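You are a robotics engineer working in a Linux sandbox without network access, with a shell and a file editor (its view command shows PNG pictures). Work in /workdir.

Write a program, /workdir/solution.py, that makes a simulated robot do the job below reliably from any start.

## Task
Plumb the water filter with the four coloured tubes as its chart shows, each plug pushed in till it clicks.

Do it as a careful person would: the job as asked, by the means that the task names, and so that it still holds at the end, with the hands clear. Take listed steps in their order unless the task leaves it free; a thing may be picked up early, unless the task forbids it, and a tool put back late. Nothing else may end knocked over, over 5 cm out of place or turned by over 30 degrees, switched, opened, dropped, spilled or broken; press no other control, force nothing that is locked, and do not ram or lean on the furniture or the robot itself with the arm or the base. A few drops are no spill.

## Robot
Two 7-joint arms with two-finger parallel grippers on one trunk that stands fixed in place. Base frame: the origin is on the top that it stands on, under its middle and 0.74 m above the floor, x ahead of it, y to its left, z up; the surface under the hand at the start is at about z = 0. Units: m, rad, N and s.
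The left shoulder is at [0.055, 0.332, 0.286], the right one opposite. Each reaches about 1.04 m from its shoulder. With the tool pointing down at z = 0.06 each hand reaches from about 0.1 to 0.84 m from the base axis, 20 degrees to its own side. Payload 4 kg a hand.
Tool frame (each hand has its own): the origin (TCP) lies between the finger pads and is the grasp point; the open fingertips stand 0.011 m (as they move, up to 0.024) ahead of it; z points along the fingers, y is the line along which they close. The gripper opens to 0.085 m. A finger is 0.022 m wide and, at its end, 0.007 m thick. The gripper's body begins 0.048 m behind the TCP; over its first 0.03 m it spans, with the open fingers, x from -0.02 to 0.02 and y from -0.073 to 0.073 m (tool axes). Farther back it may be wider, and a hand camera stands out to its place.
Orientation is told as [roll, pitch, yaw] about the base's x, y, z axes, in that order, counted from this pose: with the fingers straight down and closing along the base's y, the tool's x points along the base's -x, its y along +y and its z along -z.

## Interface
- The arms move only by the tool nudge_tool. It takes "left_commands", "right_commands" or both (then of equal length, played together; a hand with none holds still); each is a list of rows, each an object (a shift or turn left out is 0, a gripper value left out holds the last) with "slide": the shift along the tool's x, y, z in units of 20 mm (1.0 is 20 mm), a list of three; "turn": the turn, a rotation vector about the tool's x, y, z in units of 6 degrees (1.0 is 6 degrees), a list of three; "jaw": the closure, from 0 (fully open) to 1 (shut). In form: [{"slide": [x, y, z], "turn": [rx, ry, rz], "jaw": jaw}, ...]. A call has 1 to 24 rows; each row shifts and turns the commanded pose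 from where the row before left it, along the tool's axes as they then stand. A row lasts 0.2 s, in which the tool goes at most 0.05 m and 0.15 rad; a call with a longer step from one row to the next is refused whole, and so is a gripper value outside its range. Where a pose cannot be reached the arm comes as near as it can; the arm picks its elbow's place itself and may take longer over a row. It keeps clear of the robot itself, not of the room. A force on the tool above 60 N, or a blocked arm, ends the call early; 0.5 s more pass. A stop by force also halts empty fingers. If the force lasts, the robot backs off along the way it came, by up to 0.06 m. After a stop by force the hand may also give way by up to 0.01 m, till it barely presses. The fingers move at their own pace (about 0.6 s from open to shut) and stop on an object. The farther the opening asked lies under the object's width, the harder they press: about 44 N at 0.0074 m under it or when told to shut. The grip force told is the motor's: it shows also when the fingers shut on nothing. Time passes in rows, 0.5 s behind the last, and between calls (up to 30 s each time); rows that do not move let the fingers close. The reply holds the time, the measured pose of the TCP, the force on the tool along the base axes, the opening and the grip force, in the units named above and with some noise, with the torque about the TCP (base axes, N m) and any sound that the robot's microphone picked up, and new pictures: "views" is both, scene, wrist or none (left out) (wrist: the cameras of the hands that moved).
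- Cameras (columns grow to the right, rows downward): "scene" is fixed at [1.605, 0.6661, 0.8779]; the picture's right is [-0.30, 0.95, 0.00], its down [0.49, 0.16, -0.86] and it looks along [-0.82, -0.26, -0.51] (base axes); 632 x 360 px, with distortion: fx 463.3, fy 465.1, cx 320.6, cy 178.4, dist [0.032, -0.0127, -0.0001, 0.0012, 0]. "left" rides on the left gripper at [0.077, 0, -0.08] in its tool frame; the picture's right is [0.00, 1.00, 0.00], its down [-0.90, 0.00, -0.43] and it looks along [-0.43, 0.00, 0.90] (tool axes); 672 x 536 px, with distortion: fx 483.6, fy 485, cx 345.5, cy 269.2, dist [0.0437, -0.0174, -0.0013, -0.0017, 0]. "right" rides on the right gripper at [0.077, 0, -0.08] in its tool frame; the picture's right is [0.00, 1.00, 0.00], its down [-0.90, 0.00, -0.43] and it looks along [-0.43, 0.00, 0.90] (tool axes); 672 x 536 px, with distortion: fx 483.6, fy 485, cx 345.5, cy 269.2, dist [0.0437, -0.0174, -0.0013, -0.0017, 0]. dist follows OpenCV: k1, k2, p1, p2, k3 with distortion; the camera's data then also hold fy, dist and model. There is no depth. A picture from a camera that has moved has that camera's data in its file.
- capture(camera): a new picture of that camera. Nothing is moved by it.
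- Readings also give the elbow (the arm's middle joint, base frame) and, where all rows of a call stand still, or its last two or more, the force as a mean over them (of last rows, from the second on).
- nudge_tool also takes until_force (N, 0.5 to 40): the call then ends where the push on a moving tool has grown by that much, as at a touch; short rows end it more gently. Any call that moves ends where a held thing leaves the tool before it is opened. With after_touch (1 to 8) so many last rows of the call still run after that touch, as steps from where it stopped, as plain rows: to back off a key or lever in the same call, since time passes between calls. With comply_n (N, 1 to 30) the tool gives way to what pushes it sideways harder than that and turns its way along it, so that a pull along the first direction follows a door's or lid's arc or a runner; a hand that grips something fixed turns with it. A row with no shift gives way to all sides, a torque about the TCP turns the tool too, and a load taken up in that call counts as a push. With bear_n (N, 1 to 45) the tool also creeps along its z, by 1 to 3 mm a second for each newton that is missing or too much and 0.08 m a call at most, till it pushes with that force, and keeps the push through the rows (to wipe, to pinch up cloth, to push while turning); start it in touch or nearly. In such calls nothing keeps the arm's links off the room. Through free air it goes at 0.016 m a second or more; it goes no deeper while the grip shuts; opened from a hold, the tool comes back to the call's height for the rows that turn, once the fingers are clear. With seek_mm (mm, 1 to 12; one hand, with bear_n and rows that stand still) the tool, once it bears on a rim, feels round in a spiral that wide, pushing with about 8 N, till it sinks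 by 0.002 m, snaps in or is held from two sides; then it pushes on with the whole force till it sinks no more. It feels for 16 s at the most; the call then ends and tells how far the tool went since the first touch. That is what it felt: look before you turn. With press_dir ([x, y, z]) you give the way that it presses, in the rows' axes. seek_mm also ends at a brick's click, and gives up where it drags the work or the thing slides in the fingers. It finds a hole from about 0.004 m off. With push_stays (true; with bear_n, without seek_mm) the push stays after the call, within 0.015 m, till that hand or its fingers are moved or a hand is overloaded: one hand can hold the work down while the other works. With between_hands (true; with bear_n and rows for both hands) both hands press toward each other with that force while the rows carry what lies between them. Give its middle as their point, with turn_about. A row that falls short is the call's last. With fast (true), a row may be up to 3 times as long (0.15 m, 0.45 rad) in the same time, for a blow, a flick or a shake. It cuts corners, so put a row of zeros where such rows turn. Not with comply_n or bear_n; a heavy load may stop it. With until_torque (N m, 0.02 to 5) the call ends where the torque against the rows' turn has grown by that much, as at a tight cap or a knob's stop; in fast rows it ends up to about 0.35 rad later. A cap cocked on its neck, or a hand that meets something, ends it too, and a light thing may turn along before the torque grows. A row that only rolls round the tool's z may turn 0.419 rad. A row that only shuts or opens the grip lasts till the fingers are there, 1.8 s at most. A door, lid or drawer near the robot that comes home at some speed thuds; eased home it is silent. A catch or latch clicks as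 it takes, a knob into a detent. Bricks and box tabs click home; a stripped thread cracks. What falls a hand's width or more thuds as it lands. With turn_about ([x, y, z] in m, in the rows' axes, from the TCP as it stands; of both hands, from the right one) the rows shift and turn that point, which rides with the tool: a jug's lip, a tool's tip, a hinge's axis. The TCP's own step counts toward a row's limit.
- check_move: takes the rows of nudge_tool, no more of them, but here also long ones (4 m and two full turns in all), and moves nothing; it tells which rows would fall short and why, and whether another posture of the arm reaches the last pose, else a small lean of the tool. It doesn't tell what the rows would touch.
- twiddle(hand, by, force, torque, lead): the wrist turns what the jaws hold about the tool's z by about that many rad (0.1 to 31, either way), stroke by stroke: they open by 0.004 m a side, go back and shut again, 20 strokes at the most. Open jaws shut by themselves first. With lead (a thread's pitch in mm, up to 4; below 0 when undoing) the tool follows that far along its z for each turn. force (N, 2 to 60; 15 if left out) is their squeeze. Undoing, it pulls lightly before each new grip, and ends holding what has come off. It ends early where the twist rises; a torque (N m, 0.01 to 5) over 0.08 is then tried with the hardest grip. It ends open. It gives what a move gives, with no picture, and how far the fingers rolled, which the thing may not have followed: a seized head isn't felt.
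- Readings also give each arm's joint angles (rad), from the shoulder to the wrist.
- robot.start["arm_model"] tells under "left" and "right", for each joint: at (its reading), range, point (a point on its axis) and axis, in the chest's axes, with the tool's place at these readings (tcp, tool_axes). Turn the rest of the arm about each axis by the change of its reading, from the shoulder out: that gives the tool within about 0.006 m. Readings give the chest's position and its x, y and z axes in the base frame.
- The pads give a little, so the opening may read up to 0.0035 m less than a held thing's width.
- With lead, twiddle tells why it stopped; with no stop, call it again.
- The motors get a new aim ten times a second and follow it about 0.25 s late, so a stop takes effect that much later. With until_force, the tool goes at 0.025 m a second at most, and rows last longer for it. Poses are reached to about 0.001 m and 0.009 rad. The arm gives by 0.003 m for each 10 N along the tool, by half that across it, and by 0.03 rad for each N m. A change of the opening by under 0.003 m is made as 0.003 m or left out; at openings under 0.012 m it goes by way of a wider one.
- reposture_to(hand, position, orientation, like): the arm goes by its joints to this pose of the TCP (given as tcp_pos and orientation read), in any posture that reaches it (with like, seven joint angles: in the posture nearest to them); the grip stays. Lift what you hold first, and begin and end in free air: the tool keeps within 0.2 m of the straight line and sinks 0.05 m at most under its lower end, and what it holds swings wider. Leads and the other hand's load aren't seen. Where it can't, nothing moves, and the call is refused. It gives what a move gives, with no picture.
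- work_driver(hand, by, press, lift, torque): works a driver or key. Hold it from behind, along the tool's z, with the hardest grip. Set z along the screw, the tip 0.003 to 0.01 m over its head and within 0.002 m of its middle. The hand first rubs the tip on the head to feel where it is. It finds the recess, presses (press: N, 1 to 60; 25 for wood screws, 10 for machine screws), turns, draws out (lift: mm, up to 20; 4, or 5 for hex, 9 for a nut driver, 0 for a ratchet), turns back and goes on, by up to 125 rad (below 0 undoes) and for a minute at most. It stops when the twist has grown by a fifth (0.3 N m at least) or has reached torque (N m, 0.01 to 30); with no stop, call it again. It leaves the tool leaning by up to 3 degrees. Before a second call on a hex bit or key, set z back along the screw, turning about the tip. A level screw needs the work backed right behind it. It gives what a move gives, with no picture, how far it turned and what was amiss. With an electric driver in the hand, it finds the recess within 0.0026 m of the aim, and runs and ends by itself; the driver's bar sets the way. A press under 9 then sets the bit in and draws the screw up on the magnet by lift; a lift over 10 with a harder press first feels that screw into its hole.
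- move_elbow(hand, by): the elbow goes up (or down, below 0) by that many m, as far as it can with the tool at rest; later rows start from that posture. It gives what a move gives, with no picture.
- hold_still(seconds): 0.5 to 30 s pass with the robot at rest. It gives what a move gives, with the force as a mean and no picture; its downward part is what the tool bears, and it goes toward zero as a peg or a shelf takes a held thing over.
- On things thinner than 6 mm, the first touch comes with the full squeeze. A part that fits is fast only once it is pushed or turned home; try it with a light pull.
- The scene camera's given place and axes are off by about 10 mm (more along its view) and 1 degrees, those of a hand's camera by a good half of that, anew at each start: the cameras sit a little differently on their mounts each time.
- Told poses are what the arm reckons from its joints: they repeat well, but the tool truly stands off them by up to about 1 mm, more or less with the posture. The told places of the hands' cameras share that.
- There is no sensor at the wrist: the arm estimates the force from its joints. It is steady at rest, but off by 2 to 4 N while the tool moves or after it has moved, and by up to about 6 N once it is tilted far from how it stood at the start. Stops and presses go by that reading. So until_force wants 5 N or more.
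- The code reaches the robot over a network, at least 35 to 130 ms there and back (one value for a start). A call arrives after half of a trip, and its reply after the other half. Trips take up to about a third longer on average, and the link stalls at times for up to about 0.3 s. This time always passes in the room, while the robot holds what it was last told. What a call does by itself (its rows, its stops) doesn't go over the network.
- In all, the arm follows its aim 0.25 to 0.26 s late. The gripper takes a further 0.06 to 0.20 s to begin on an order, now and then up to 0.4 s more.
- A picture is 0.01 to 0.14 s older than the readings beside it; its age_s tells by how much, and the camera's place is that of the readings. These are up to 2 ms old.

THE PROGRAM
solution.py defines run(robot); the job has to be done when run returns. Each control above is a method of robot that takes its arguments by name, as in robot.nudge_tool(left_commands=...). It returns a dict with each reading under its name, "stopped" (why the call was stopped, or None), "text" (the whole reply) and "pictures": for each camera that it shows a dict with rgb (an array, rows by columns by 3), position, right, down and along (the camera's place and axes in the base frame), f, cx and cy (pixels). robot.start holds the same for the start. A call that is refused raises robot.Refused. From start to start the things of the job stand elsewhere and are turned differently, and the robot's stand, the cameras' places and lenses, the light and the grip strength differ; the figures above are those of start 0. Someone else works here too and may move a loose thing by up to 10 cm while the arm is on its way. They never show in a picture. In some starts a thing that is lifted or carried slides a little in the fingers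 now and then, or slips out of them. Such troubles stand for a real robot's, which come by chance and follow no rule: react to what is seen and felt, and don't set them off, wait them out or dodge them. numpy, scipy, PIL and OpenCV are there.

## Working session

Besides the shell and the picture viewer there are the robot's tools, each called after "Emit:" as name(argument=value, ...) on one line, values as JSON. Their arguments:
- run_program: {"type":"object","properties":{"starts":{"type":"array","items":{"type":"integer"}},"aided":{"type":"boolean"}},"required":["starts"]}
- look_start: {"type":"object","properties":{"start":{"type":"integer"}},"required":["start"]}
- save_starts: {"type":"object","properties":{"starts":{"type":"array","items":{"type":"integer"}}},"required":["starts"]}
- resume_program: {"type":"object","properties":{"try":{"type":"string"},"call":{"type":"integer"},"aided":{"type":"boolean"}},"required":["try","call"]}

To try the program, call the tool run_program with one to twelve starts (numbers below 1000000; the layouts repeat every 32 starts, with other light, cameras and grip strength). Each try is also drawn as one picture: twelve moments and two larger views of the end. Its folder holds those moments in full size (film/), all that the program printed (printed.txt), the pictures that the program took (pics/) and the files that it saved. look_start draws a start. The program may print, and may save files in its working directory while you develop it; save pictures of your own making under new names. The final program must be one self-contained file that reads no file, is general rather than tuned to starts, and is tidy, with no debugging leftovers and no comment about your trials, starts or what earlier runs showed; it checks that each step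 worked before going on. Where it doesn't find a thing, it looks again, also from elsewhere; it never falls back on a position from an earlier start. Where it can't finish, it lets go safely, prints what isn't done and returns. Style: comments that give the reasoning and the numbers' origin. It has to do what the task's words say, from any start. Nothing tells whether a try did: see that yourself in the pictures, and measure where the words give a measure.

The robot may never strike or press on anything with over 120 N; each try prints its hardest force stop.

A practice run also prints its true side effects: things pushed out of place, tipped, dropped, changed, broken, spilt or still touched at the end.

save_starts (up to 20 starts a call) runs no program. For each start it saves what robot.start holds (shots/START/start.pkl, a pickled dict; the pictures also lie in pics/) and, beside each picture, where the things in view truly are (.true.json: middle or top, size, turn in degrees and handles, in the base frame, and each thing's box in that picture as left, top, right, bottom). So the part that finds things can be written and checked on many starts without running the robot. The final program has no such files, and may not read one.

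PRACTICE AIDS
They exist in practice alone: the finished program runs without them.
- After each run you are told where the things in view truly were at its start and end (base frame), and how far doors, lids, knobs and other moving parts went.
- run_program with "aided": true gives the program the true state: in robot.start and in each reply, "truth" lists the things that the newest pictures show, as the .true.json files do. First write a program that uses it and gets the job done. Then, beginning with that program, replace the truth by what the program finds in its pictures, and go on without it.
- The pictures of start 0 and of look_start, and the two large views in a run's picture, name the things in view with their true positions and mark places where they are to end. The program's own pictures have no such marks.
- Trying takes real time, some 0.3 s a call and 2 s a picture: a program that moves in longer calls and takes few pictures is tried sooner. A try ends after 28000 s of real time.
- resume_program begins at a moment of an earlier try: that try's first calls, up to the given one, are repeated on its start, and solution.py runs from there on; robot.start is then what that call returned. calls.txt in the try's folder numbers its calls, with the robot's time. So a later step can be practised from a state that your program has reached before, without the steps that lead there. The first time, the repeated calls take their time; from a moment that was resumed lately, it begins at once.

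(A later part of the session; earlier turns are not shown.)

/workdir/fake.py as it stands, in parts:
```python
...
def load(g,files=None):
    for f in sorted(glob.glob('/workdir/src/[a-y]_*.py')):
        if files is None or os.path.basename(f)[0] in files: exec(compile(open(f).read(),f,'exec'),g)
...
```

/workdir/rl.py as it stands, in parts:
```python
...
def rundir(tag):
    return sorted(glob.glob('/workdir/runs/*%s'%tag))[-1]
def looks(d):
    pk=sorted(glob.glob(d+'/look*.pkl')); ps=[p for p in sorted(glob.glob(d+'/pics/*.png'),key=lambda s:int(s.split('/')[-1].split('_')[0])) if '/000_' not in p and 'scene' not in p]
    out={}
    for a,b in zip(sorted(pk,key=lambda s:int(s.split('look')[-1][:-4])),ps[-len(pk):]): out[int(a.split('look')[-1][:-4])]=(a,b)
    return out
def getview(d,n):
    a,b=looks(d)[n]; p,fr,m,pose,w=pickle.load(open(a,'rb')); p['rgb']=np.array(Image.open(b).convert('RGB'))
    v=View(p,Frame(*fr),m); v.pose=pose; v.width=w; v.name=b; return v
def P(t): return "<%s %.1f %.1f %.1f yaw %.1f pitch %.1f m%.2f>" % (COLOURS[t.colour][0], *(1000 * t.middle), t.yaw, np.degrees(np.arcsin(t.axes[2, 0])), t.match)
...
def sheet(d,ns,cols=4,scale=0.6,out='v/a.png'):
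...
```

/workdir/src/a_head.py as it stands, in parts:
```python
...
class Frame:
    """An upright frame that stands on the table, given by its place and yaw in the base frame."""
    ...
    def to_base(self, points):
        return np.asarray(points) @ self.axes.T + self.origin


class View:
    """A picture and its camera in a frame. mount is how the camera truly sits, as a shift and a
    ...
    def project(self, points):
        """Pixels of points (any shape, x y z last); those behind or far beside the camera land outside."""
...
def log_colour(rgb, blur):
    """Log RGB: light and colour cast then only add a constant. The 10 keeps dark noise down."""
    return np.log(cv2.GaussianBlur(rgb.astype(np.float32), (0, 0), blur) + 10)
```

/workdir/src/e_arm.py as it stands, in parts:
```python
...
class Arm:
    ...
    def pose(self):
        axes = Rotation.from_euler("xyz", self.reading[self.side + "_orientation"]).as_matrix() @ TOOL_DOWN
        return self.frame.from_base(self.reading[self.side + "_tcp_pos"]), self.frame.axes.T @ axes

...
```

```bash
cd /workdir && ls runs && ls runs/013_start2 | head -80 && grep -v '^   \.' runs/013_start8/log.txt | cut -c1-220 | head -120
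```

```text
003_start16
004_start16
005_start16
006_start16
009_start17
009_start19
009_start2
009_start7
009_start8
010_start10
010_start18
010_start25
010_start28
010_start36
010_start56
010_start6
010_start62
011_start36
012_start10
012_start15
012_start16
012_start17
012_start18
012_start19
012_start2
012_start25
012_start28
012_start6
012_start7
012_start8
013_start19
013_start2
013_start8
014_start19
015_start19
016_start2
017_start2
calls.txt
film
film.png
log.txt
look012.pkl
look014.pkl
look018.pkl
look020.pkl
look022.pkl
look024.pkl
look029.pkl
look032.pkl
look034.pkl
look037.pkl
look041.pkl
look046.pkl
look060.pkl
look064.pkl
look066.pkl
look069.pkl
look073.pkl
look078.pkl
look080.pkl
look083.pkl
look087.pkl
look092.pkl
look094.pkl
look097.pkl
look101.pkl
look105.pkl
look119.pkl
look122.pkl
look124.pkl
look127.pkl
look131.pkl
look135.pkl
look151.pkl
look156.pkl
look158.pkl
look161.pkl
look165.pkl
look171.pkl
look177.pkl
look179.pkl
look182.pkl
look184.pkl
look187.pkl
look191.pkl
look197.pkl
look200.pkl
look215.pkl
look220.pkl
look222.pkl
look225.pkl
look229.pkl
look233.pkl
look243.pkl
look246.pkl
look249.pkl
look253.pkl
look258.pkl
look260.pkl
look265.pkl
pics
printed.txt
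solution.py
overview [0.5, -0.48, 0.01, 3.94] 9.432401551159877
rims [1, 2, 3, 4, 5, 6]
CAL 0.50253 -0.47989 3.94221 0.0 -0.00017 0.00066 0.00016 0.00343 0.00351 0.06
rims [2, 3, 4, 5, 6]
CAL 0.50469 -0.48447 3.94066 -0.00434 0.00027 0.00177 -0.00122 0.00187 0.0052 0.058
rims [4, 5, 6, 7]
CAL 0.5047 -0.48465 3.92695 -0.00164 -0.00014 0.00159 -0.00201 -0.00673 0.0155 0.063
rims [2, 3, 4, 6]
CAL 0.50469 -0.48465 3.92717 -0.00165 -2e-05 0.00166 -0.00163 -0.00668 0.0152 0.066
rims [0, 1, 2]
CAL 0.50468 -0.48463 3.92585 -0.00172 -0.00021 0.00163 -0.00219 -0.00642 0.01628 0.079
=== t 49.4 blue [6, 7] <b 59.5 -137.1 8.0 yaw 13.3 pitch -0.0 m1.00> <b 41.3 -59.1 8.0 yaw 12.9 pitch -0.0 m1.00>
pick blue roll 0 free <b 41.3 -59.1 7.6 yaw 12.7 pitch -1.5 m1.00> lying <b 41.7 -59.3 8.0 yaw 13.2 pitch -0.0 m1.00>
down None [0.0004, -0.0002, -0.0002] [0.5, -1.2, 1.2]
width 0.016
held <b 41.8 -59.8 8.0 yaw 13.3 pitch -0.0 m0.00> seen <b 42.7 -62.1 8.0 yaw 13.6 pitch 0.1 m0.87>
lifted [-0.07, -0.92, -0.2] 0.016
carried roll 22 [-0.07, -1.63, 0.3] 0.0156
before <b 44.6 214.7 39.2 yaw -0.2 pitch -0.1 m0.00> seen <b 43.4 214.6 39.2 yaw 0.2 pitch -0.8 m0.91> shift [0.02, -0.29, -0.06]
touch depth 13.6 [-13.55, 0.01, -0.74] [-0.5, 0.49, -1.3]
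push ['heard: snap'] depth 19.1 [14.99, -0.69, -0.3]
eased depth 19.2 [0.28, 0.85, -2.0]
seated <b 10.0 214.5 40.0 yaw 0.1 pitch 0.4 m0.97> ['heard: snap']
=== t 88.7 blue [6] <b 116.4 2.4 8.0 yaw 60.0 pitch -0.0 m1.00>
pick blue roll 0 free <b 117.0 1.3 10.1 yaw 57.8 pitch -5.9 m0.97> lying <b 116.6 -0.1 8.0 yaw 57.6 pitch -0.1 m0.97>
down None [0.0001, 0.0, -0.0003] [1.2, -1.77, 1.4]
width 0.016
held <b 116.6 -0.1 8.0 yaw 57.5 pitch -0.1 m0.00> seen <b 118.7 -1.5 7.9 yaw 56.6 pitch -1.8 m0.87>
lifted [0.57, -0.85, -0.2] 0.016
carried roll 0 [0.5, -2.05, 1.0] 0.0156
before <b 43.9 145.9 40.0 yaw -0.1 pitch 0.2 m0.00> seen <b 43.6 145.9 39.9 yaw -0.1 pitch -3.6 m0.92> shift [-0.39, -0.16, -0.04]
touch depth 12.7 [-12.74, -0.02, -0.61] [-2.41, 1.55, -1.6]
push ['heard: snap'] depth 20.6 [30.19, 0.81, -2.0]
eased depth 20.6 [-2.12, 1.41, -3.3]
seated <b 10.7 145.8 40.2 yaw 0.0 pitch 0.5 m0.93> ['heard: snap']
=== t 128.2 yellow [1, 4] <y 122.7 -216.5 8.0 yaw -29.8 pitch 0.4 m0.98> <y 162.9 -147.1 8.0 yaw -30.1 pitch 0.3 m0.99>
pick yellow roll -10 free <y 162.9 -147.2 8.8 yaw -29.3 pitch -4.2 m0.99> lying <y 162.0 -147.0 8.0 yaw -29.6 pitch -0.0 m0.99>
down None [-0.0003, -0.0, 0.0002] [-0.07, -0.92, 1.6]
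width 0.0163
held <y 162.0 -147.0 8.0 yaw -29.7 pitch -0.0 m0.00> seen <y 160.6 -148.2 7.9 yaw -29.5 pitch -1.0 m0.78>
lifted [-0.49, -1.77, -1.5] 0.0163
carried roll 0 [1.27, -1.55, 1.6] 0.0163
before <y 44.2 26.0 39.5 yaw -0.2 pitch 0.1 m0.00> seen <y 42.8 25.5 39.1 yaw -0.8 pitch 1.4 m0.88> shift [-0.34, -0.15, 0.04]
touch depth 13.1 [-13.15, -0.59, -0.57] [0.36, -2.33, 0.5]
push ['heard: snap'] depth 18.5 [19.02, 0.23, 0.9]
eased depth 18.6 [-0.21, -0.64, -1.7]
seated <y 10.8 25.4 40.0 yaw -0.2 pitch 0.1 m0.99> ['heard: snap']
=== t 164.2 yellow [1] <y 110.0 -161.5 8.0 yaw 54.1 pitch 0.0 m0.96>
pick yellow roll 0 free <y 110.7 -161.4 9.5 yaw 53.8 pitch -3.7 m0.97> lying <y 110.4 -162.6 8.0 yaw 54.4 pitch -0.0 m1.00>
down None [0.0001, -0.0002, -0.0006] [0.5, -1.63, 2.3]
width 0.016
held <y 110.3 -162.5 8.0 yaw 54.4 pitch -0.0 m0.00> seen <y 111.7 -163.8 7.8 yaw 54.2 pitch 0.2 m0.88>
lifted [0.21, -1.2, -0.6] 0.016
carried roll 0 [-0.42, -0.14, 1.2] 0.016
before <y 43.6 -146.2 39.5 yaw -0.2 pitch -0.1 m0.00> seen <y 43.1 -146.8 38.2 yaw -0.7 pitch 1.0 m0.91> shift [0.08, -0.31, -0.15]
touch depth 7.1 [-7.07, 0.1, 0.08] [-0.78, -0.35, -1.7]
push ['heard: snap'] depth 20.8 [23.26, -0.19, -0.4]
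eased depth 20.9 [2.83, -1.69, -3.8]
seated <y 11.2 -146.1 40.0 yaw 0.3 pitch 0.2 m1.00> ['heard: snap']
=== t 199.1 red [0, 3] <r 121.1 47.9 8.0 yaw -2.2 pitch 0.0 m1.00> <r 113.5 102.1 8.0 yaw 8.0 pitch 0.0 m1.00>
pick red roll 0 free <r 120.4 47.5 6.8 yaw -2.5 pitch 2.0 m0.99> lying <r 121.0 47.1 8.0 yaw -2.2 pitch -0.0 m1.00>
down None [0.0001, 0.0001, 0.0001] [-0.57, -0.57, 0.3]
width 0.016
held <r 121.0 47.3 8.0 yaw -2.3 pitch -0.0 m0.00> seen <r 120.9 44.9 8.0 yaw -1.8 pitch -0.0 m0.90>
lifted [-0.56, -0.85, 0.8] 0.016
carried roll -8 [0.14, -1.27, 0.9] 0.016
before <r 44.3 -215.2 39.6 yaw -0.1 pitch 0.2 m0.00> seen <r 43.6 -215.7 39.8 yaw 0.3 pitch -1.4 m0.88> shift [0.02, -0.28, 0.04]
touch depth 7.8 [-7.82, -0.53, -0.11] [-3.39, -0.29, -0.2]
push ['heard: snap'] depth 16.6 [12.02, 0.16, 0.2]
eased depth 16.5 [-2.68, -1.84, -1.1]
seated <r 10.4 -215.2 40.2 yaw 0.1 pitch 0.6 m0.93> ['heard: snap']
=== t 232.3 red [3] <r 118.5 -28.7 8.0 yaw -58.3 pitch 0.0 m1.00>
pick red roll 0 free <r 118.0 -28.4 6.8 yaw -58.4 pitch 0.7 m0.98> lying <r 118.2 -29.4 8.0 yaw -57.9 pitch -0.0 m0.99>
down None [0.001, -0.0, 0.0007] [-0.92, -0.64, 1.5]
width 0.016
held <r 119.0 -28.9 8.0 yaw -58.3 pitch -0.0 m0.00> seen <r 117.5 -29.5 8.2 yaw -57.9 pitch 0.0 m0.88>
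lifted [-1.91, -1.35, 0.0] 0.016
carried roll 0 [0.14, -1.41, -0.1] 0.0156
before <r 44.5 -26.0 39.6 yaw -0.0 pitch -0.3 m0.00> seen <r 44.2 -27.2 40.6 yaw -0.3 pitch -2.0 m0.90> shift [0.04, -0.23, 0.01]
touch depth 6.8 [-6.78, -0.24, 0.25] [-2.68, -2.83, -0.3]
push ['heard: snap'] depth 15.3 [14.78, 0.94, -0.2]
eased depth 15.2 [-3.89, 0.21, -3.4]
seated <r 10.3 -26.2 40.2 yaw -0.1 pitch 0.6 m0.93> ['heard: snap']
=== t 267.2 green [2, 5] <g 92.5 174.4 8.0 yaw 33.7 pitch -0.3 m0.99> <g 48.4 240.4 8.0 yaw 34.3 pitch -0.3 m0.96>
pick green roll 0 free <g 92.4 174.4 7.6 yaw 33.7 pitch -1.9 m0.99> lying <g 92.7 174.6 8.0 yaw 33.9 pitch -0.0 m1.00>
down None [0.0001, 0.0004, -0.0001] [-0.21, -0.78, 2.1]
width 0.016
held <g 92.6 174.8 8.0 yaw 34.0 pitch -0.0 m0.00> seen <g 94.1 173.1 8.0 yaw 33.5 pitch 0.2 m0.93>
lifted [0.0, -1.13, -1.2] 0.016
carried roll 0 [0.5, -0.35, 1.2] 0.0156
before <g 43.4 -93.7 39.4 yaw 0.2 pitch -0.2 m0.00> seen <g 43.6 -93.8 38.9 yaw 0.4 pitch -0.9 m0.92> shift [0.08, -0.1, -0.08]
touch depth 12.4 [-12.45, 0.01, -0.61] [-1.2, -0.78, 0.3]
push ['heard: snap'] depth 17.8 [10.32, -0.41, -1.2]
eased depth 17.9 [0.0, -0.28, -2.5]
seated <g 10.5 -93.9 40.2 yaw 0.1 pitch 0.5 m0.95> ['heard: snap']
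=== t 306.3 green [5] <g 131.3 153.0 8.0 yaw -72.1 pitch -0.2 m0.98>
pick green roll 0 free <g 131.8 152.1 13.2 yaw -72.1 pitch -0.7 m0.97> lying <g 129.7 157.0 8.0 yaw -71.5 pitch 0.1 m0.97>
down None [-0.0008, 0.0001, 0.0012] [-3.32, -0.5, 4.1]
width 0.016
held <g 132.4 152.3 13.2 yaw -72.2 pitch -0.7 m0.00> seen <g 132.4 149.2 12.0 yaw -72.5 pitch -1.6 m0.86>
lifted [-2.47, -1.91, -0.7] 0.016
carried roll 0 [0.57, -0.85, -0.4] 0.016
before <g 44.0 93.5 39.4 yaw -0.2 pitch -0.1 m0.00> seen <g 42.9 92.1 39.3 yaw -0.3 pitch -4.0 m0.89> shift [-0.25, -0.21, 0.38]
touch depth 1.0 [-1.03, 0.65, -0.45] [-0.63, -2.19, 0.6]
SEEK depth 6.2 [-6.19, 0.55, 1.52] <g 22.6 94.2 42.5 yaw -0.2 pitch -1.1 m0.00> stopped in row 2 (right hand): it sank and bears again, or is held from two sides; the commanded pose is now the measured one
push ['heard: snap'] depth 12.7 [13.15, -0.13, 0.8]
eased depth 12.7 [1.77, -0.63, -0.5]
seated <g 10.0 94.0 40.2 yaw -0.1 pitch 0.6 m0.94> ['heard: snap']
RESULT left []
```

View /workdir/start0/pics/000_scene.png

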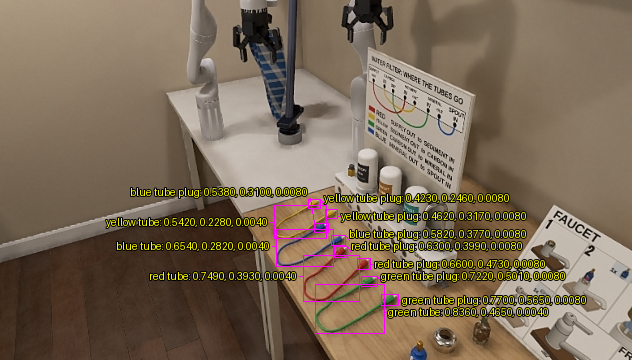

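```bash
cd /workdir && python - <<'E'
from rl import *
d=rundir('013_start8')
L=looks(d); ns=[]
for n in L:
    v=getview(d,n)
    if v.width>0.08 and 0.2<v.pose[0][2]<0.3: ns.append(n)
print(ns); sheet(d,ns[:18],6,0.48)
E
```

```text
[30, 32, 60, 62, 92, 94, 121, 123, 151, 153, 178, 180, 207, 209, 237, 239, 269, 271]
```

View /workdir/v/a.png

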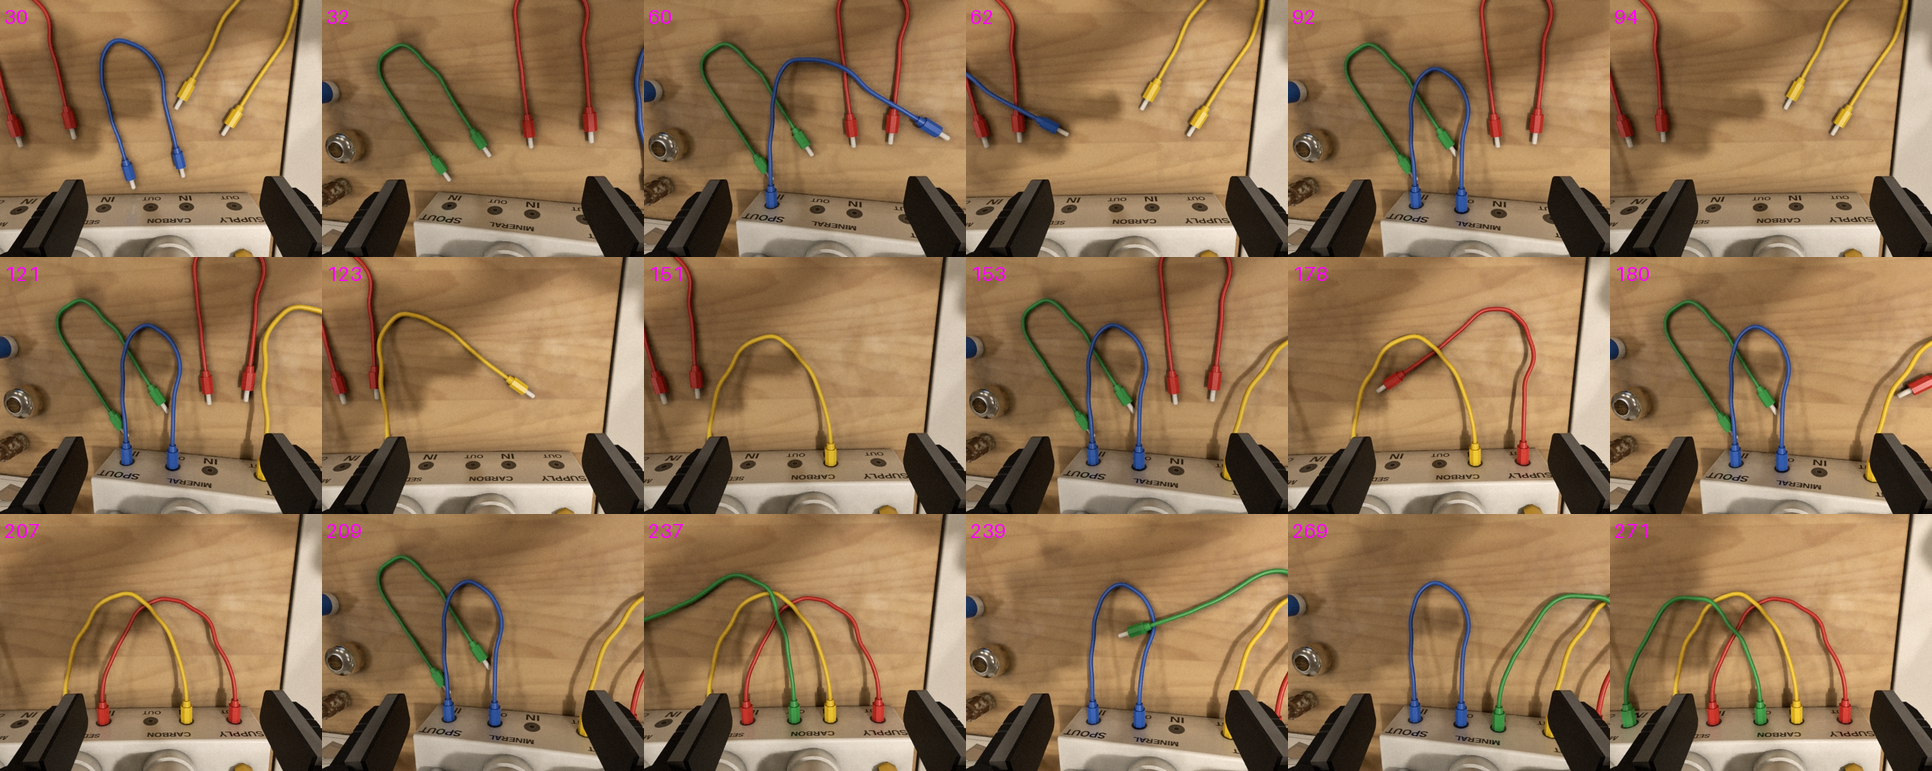

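```bash
cd /workdir && cat > t_mask.py <<'E'
from rl import *
d=rundir('013_start8')
ims=[]
def hull(v,side):
    w=v.width/2
    tip=0.011+0.013*np.sqrt(1-(v.width/0.0852)**2)
    pts=[(x,side*y,z) for x in(-0.0115,0.0115) for y,z in((w-0.0003,tip+0.0005),(w+0.008,tip+0.0005),(w-0.0003,-0.04),(w+0.032,-0.04))]
    return cv2.convexHull(v.project(v.pose[0]+np.array(pts)@v.pose[1].T).astype(np.int32))
for n in list(looks(d))[7:13]:
    v=getview(d,n); im=(255*(v.rgb/255.)**0.6).astype(np.uint8).copy()
    for s in(1,-1): cv2.polylines(im,[hull(v,s)],True,(255,0,255),1)
    ims.append(im); print(n,v.width)
Image.fromarray(np.vstack([np.hstack(ims[:3]),np.hstack(ims[3:6])])).save('v/a.png')
E
python t_mask.py
```

```text
30 0.0851
32 0.0851
35 0.0277
39 0.016
43 0.0156
54 0.0277
```

View /workdir/v/a.png

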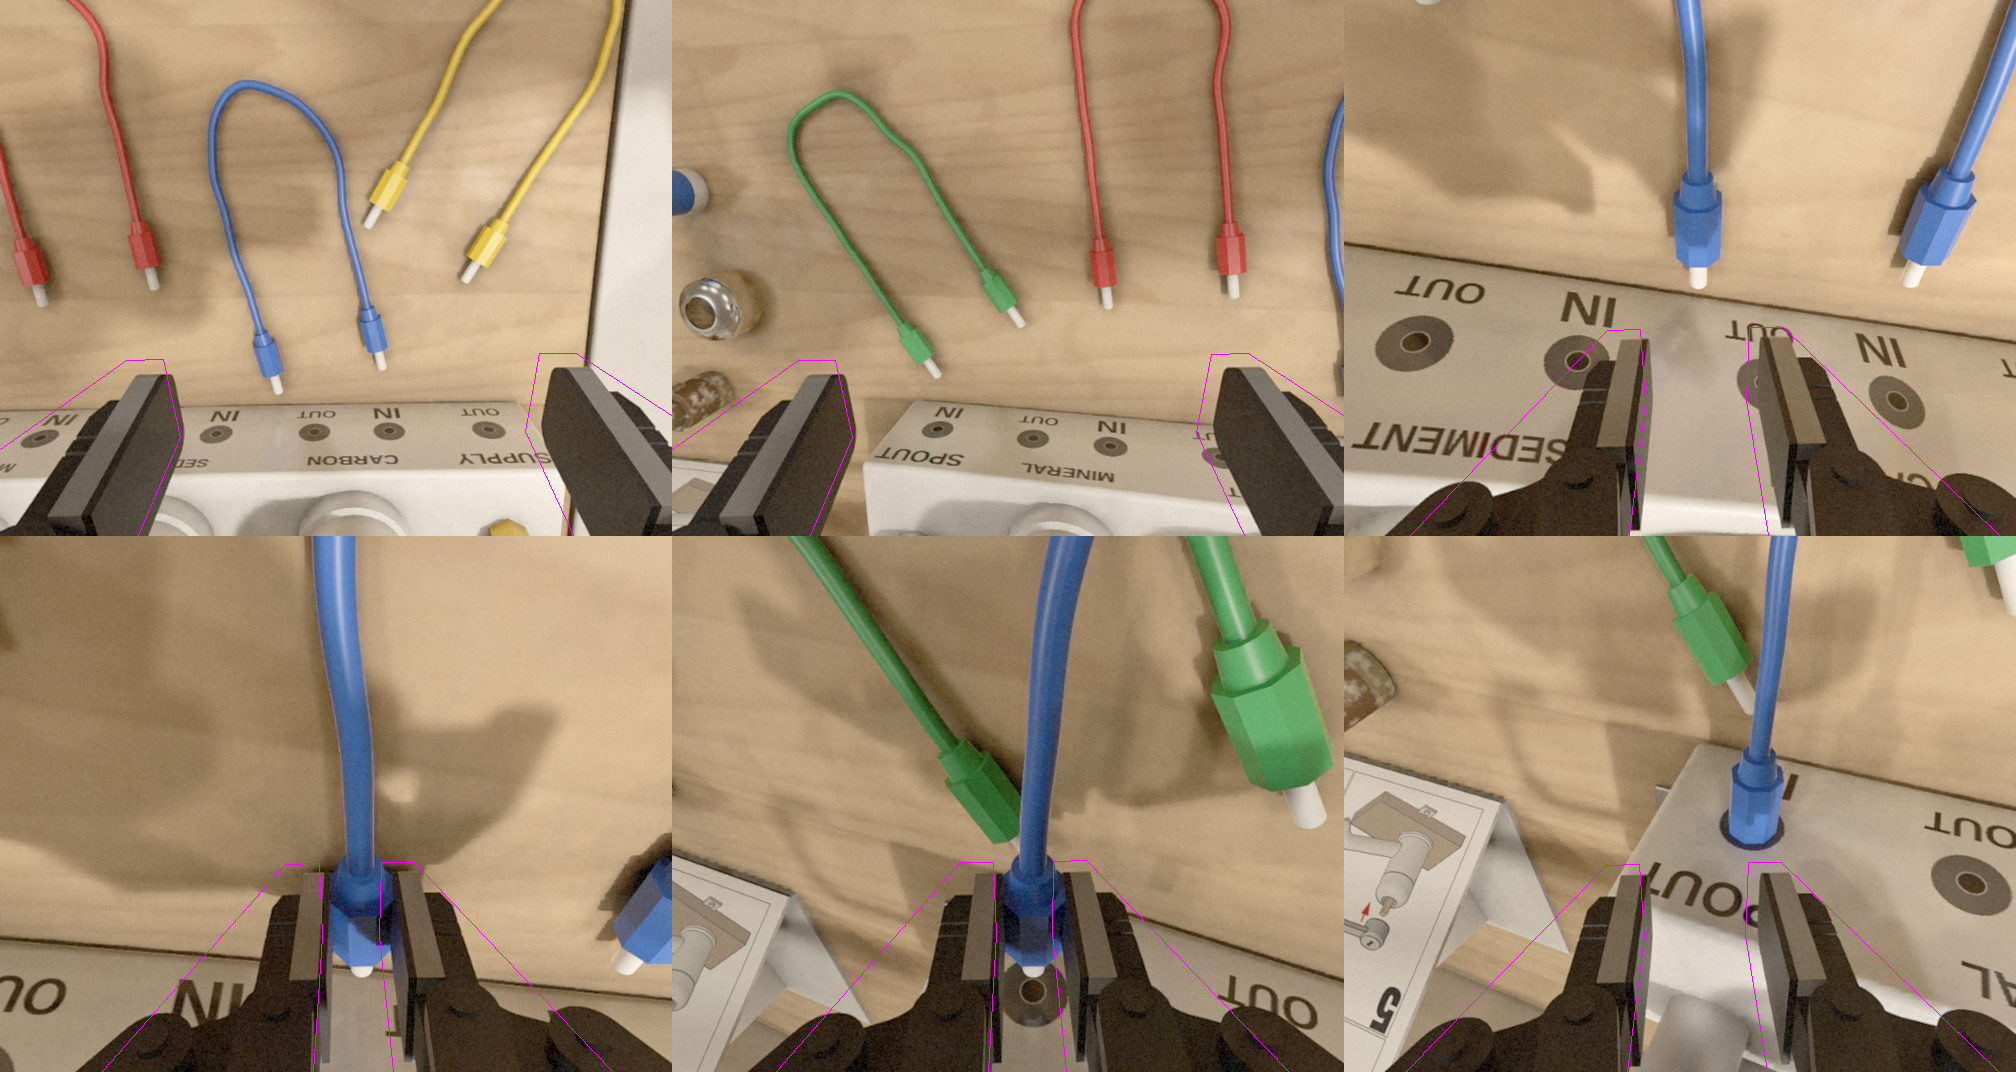

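```bash
cd /workdir && cat runs/*/log.txt | grep -o 'STOP .*' | sed 's/row [0-9]*/row N/; s/[0-9.]* N/X N/g' | sort | uniq -c | sort -rn | head -20; cat runs/*/log.txt | grep -o 'heard: [a-z ,]*' | sort | uniq -c; cat > t_sym.py <<'E'
from rl import *
for tag in ('013_start8','013_start2','013_start19'):
    d=rundir(tag); ns=list(looks(d))
    vs=[getview(d,n) for n in ns[:6]]; m=getview(d,ns[8]).mount
    out=[]
    for v in vs:
        v2=View(v.picture,Frame(),m); 
        fr=pickle.load(open(looks(d)[ns[vs.index(v)]][0],'rb'))[1]
        tcp=Frame(*fr).to_base(v.pose[0]); c=v2.project(tcp)
        r=int(c[1]); g=np.diff(log_colour(v.rgb,1.0)[r-25:r+10].mean(axis=2),axis=1)
        s=sum(np.convolve(a,a) for a in g); lo=int(2*c[0])-120
        out.append((lo+s[lo:lo+240].argmin())/2+0.5)
    print(tag,c,out)
E
python t_sym.py; grep -h '^held' runs/013_start2/log.txt | head -3;  grep -h '^held' runs/013_start19/log.txt | head -3
```

```text
      9 STOP stopped in rowX N (left hand): the force on the tool changed by as much as was asked; the commanded p
      8 STOP stopped in rowX N (right hand): the force on the tool changed by as much as was asked; the commanded 
      4 STOP stopped in rowX N (left hand): the arm was blocked; the commanded pose is now the measured one
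      2 STOP stopped in rowX N (left hand): the held thing left the tool; the commanded pose is now the measured o
      1 STOP stopped in rowX N (right hand): it sank and bears again, or is held from two sides; the commanded pos
      1 STOP stopped in rowX N (left hand): it sank and bears again, or is held from two sides; the commanded pose
    130 heard: snap
     15 heard: snap 
      1 heard: thud 
held <b 47.6 -47.8 8.0 yaw 0.3 pitch -0.0 m0.00> seen <b 47.4 -48.4 8.0 yaw 0.4 pitch -0.2 m0.93>
held <b 72.0 11.7 8.0 yaw 46.8 pitch -0.1 m0.00> seen <b 72.3 11.6 7.8 yaw 46.0 pitch -1.6 m0.87>
held <y 145.3 -141.4 8.0 yaw 4.8 pitch -0.0 m0.00> seen <y 144.9 -141.4 7.9 yaw 4.7 pitch 0.4 m0.85>
held <b 86.7 -17.8 8.0 yaw 5.5 pitch -0.0 m0.00> seen <b 87.0 -18.5 7.9 yaw 5.5 pitch -0.0 m0.96>
held <b 120.5 -3.2 8.0 yaw 59.8 pitch -0.1 m0.00> seen <b 121.3 -3.4 7.9 yaw 59.2 pitch -1.8 m0.90>Traceback (most recent call last):
  File "/workdir/t_sym.py", line 4, in <module>
    vs=[getview(d,n) for n in ns[:6]]; m=getview(d,ns[8]).mount
                                         ^^^^^^^^^^^^^^^^^^^^^^
AttributeError: 'View' object has no attribute 'mount'
```

```bash
cd /workdir && sed -i 's/v.name=b; return v/v.name=b; v.mount=m; v.frame=Frame(*fr); return v/' rl.py && python t_sym.py; cat runs/013_start2/printed.txt | head -20; head -c 1500 runs/013_start2/calls.txt
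```

```text
013_start8 [351.551 434.23 ] [np.float64(369.0), np.float64(369.5), np.float64(368.5), np.float64(369.0), np.float64(370.0), np.float64(368.5)]
013_start2 [353.871 393.01 ] [np.float64(357.5), np.float64(357.5), np.float64(356.5), np.float64(357.0), np.float64(357.0), np.float64(379.0)]
013_start19 [347.178 439.445] [np.float64(350.0), np.float64(350.5), np.float64(349.5), np.float64(349.5), np.float64(350.0), np.float64(350.0)]
CRASH Trouble('stopped in row 2 (left hand): the held thing left the tool; the commanded pose is now the m
1 4.1 s reposture_to
2 6.0 s reposture_to
3 7.0 s reposture_to
4 8.0 s reposture_to
5 10.2 s reposture_to
6 12.3 s reposture_to
7 14.5 s reposture_to
8 15.8 s reposture_to
9 17.9 s reposture_to
10 20.5 s reposture_to
11 23.1 s reposture_to
12 23.1 s capture
13 25.2 s nudge_tool
14 25.2 s capture
15 27.1 s reposture_to
16 28.4 s reposture_to
17 31.0 s nudge_tool
18 31.0 s capture
19 33.0 s nudge_tool
20 33.0 s capture
21 34.7 s nudge_tool
22 34.7 s capture
23 36.4 s nudge_tool
24 36.4 s capture
25 38.0 s reposture_to
26 39.3 s reposture_to
27 40.6 s reposture_to
28 43.6 s nudge_tool
29 43.6 s capture
30 44.4 s nudge_tool
31 47.5 s nudge_tool
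32 47.5 s capture
33 50.6 s nudge_tool
34 50.7 s capture
35 52.7 s nudge_tool
36 54.9 s nudge_tool
37 55.0 s capture
38 56.2 s nudge_tool
39 57.8 s nudge_tool
40 59.0 s nudge_tool
41 59.0 s capture
42 60.7 s nudge_tool
43 61.6 s reposture_to
44 65.8 s nudge_tool
45 67.2 s nudge_tool
46 67.2 s capture
47 68.8 s nudge_tool
48 71.0 s nudge_tool
49 71.9 s nudge_tool
50 72.9 s nudge_tool
51 73.8 s nudge_tool
52 74.8 s nudge_tool
53 75.7 s nudge_tool
54 76.7 s nudge_tool
55 77.6 s nudge_tool
56 79.2 s nudge_tool
57 80.5 s nudge_tool
58 81.3 s reposture_to
59 82.7 s nudge_tool
60 82.8 s capture
61 84.2 s nudge_tool
62 85.3 s reposture_to
63 87.3 s nudge_tool
64 87.4 s capture
65 91.1 s nudge_tool
66 91.2 s capture
67 93.6 s nudge_tool
68 96.4 s nudge_tool
69 96.4 s capture
70 97.7 s nudge_tool
71 99.2 s nudge_tool
72 100.6 s nudge_tool
73 100.6 s
```

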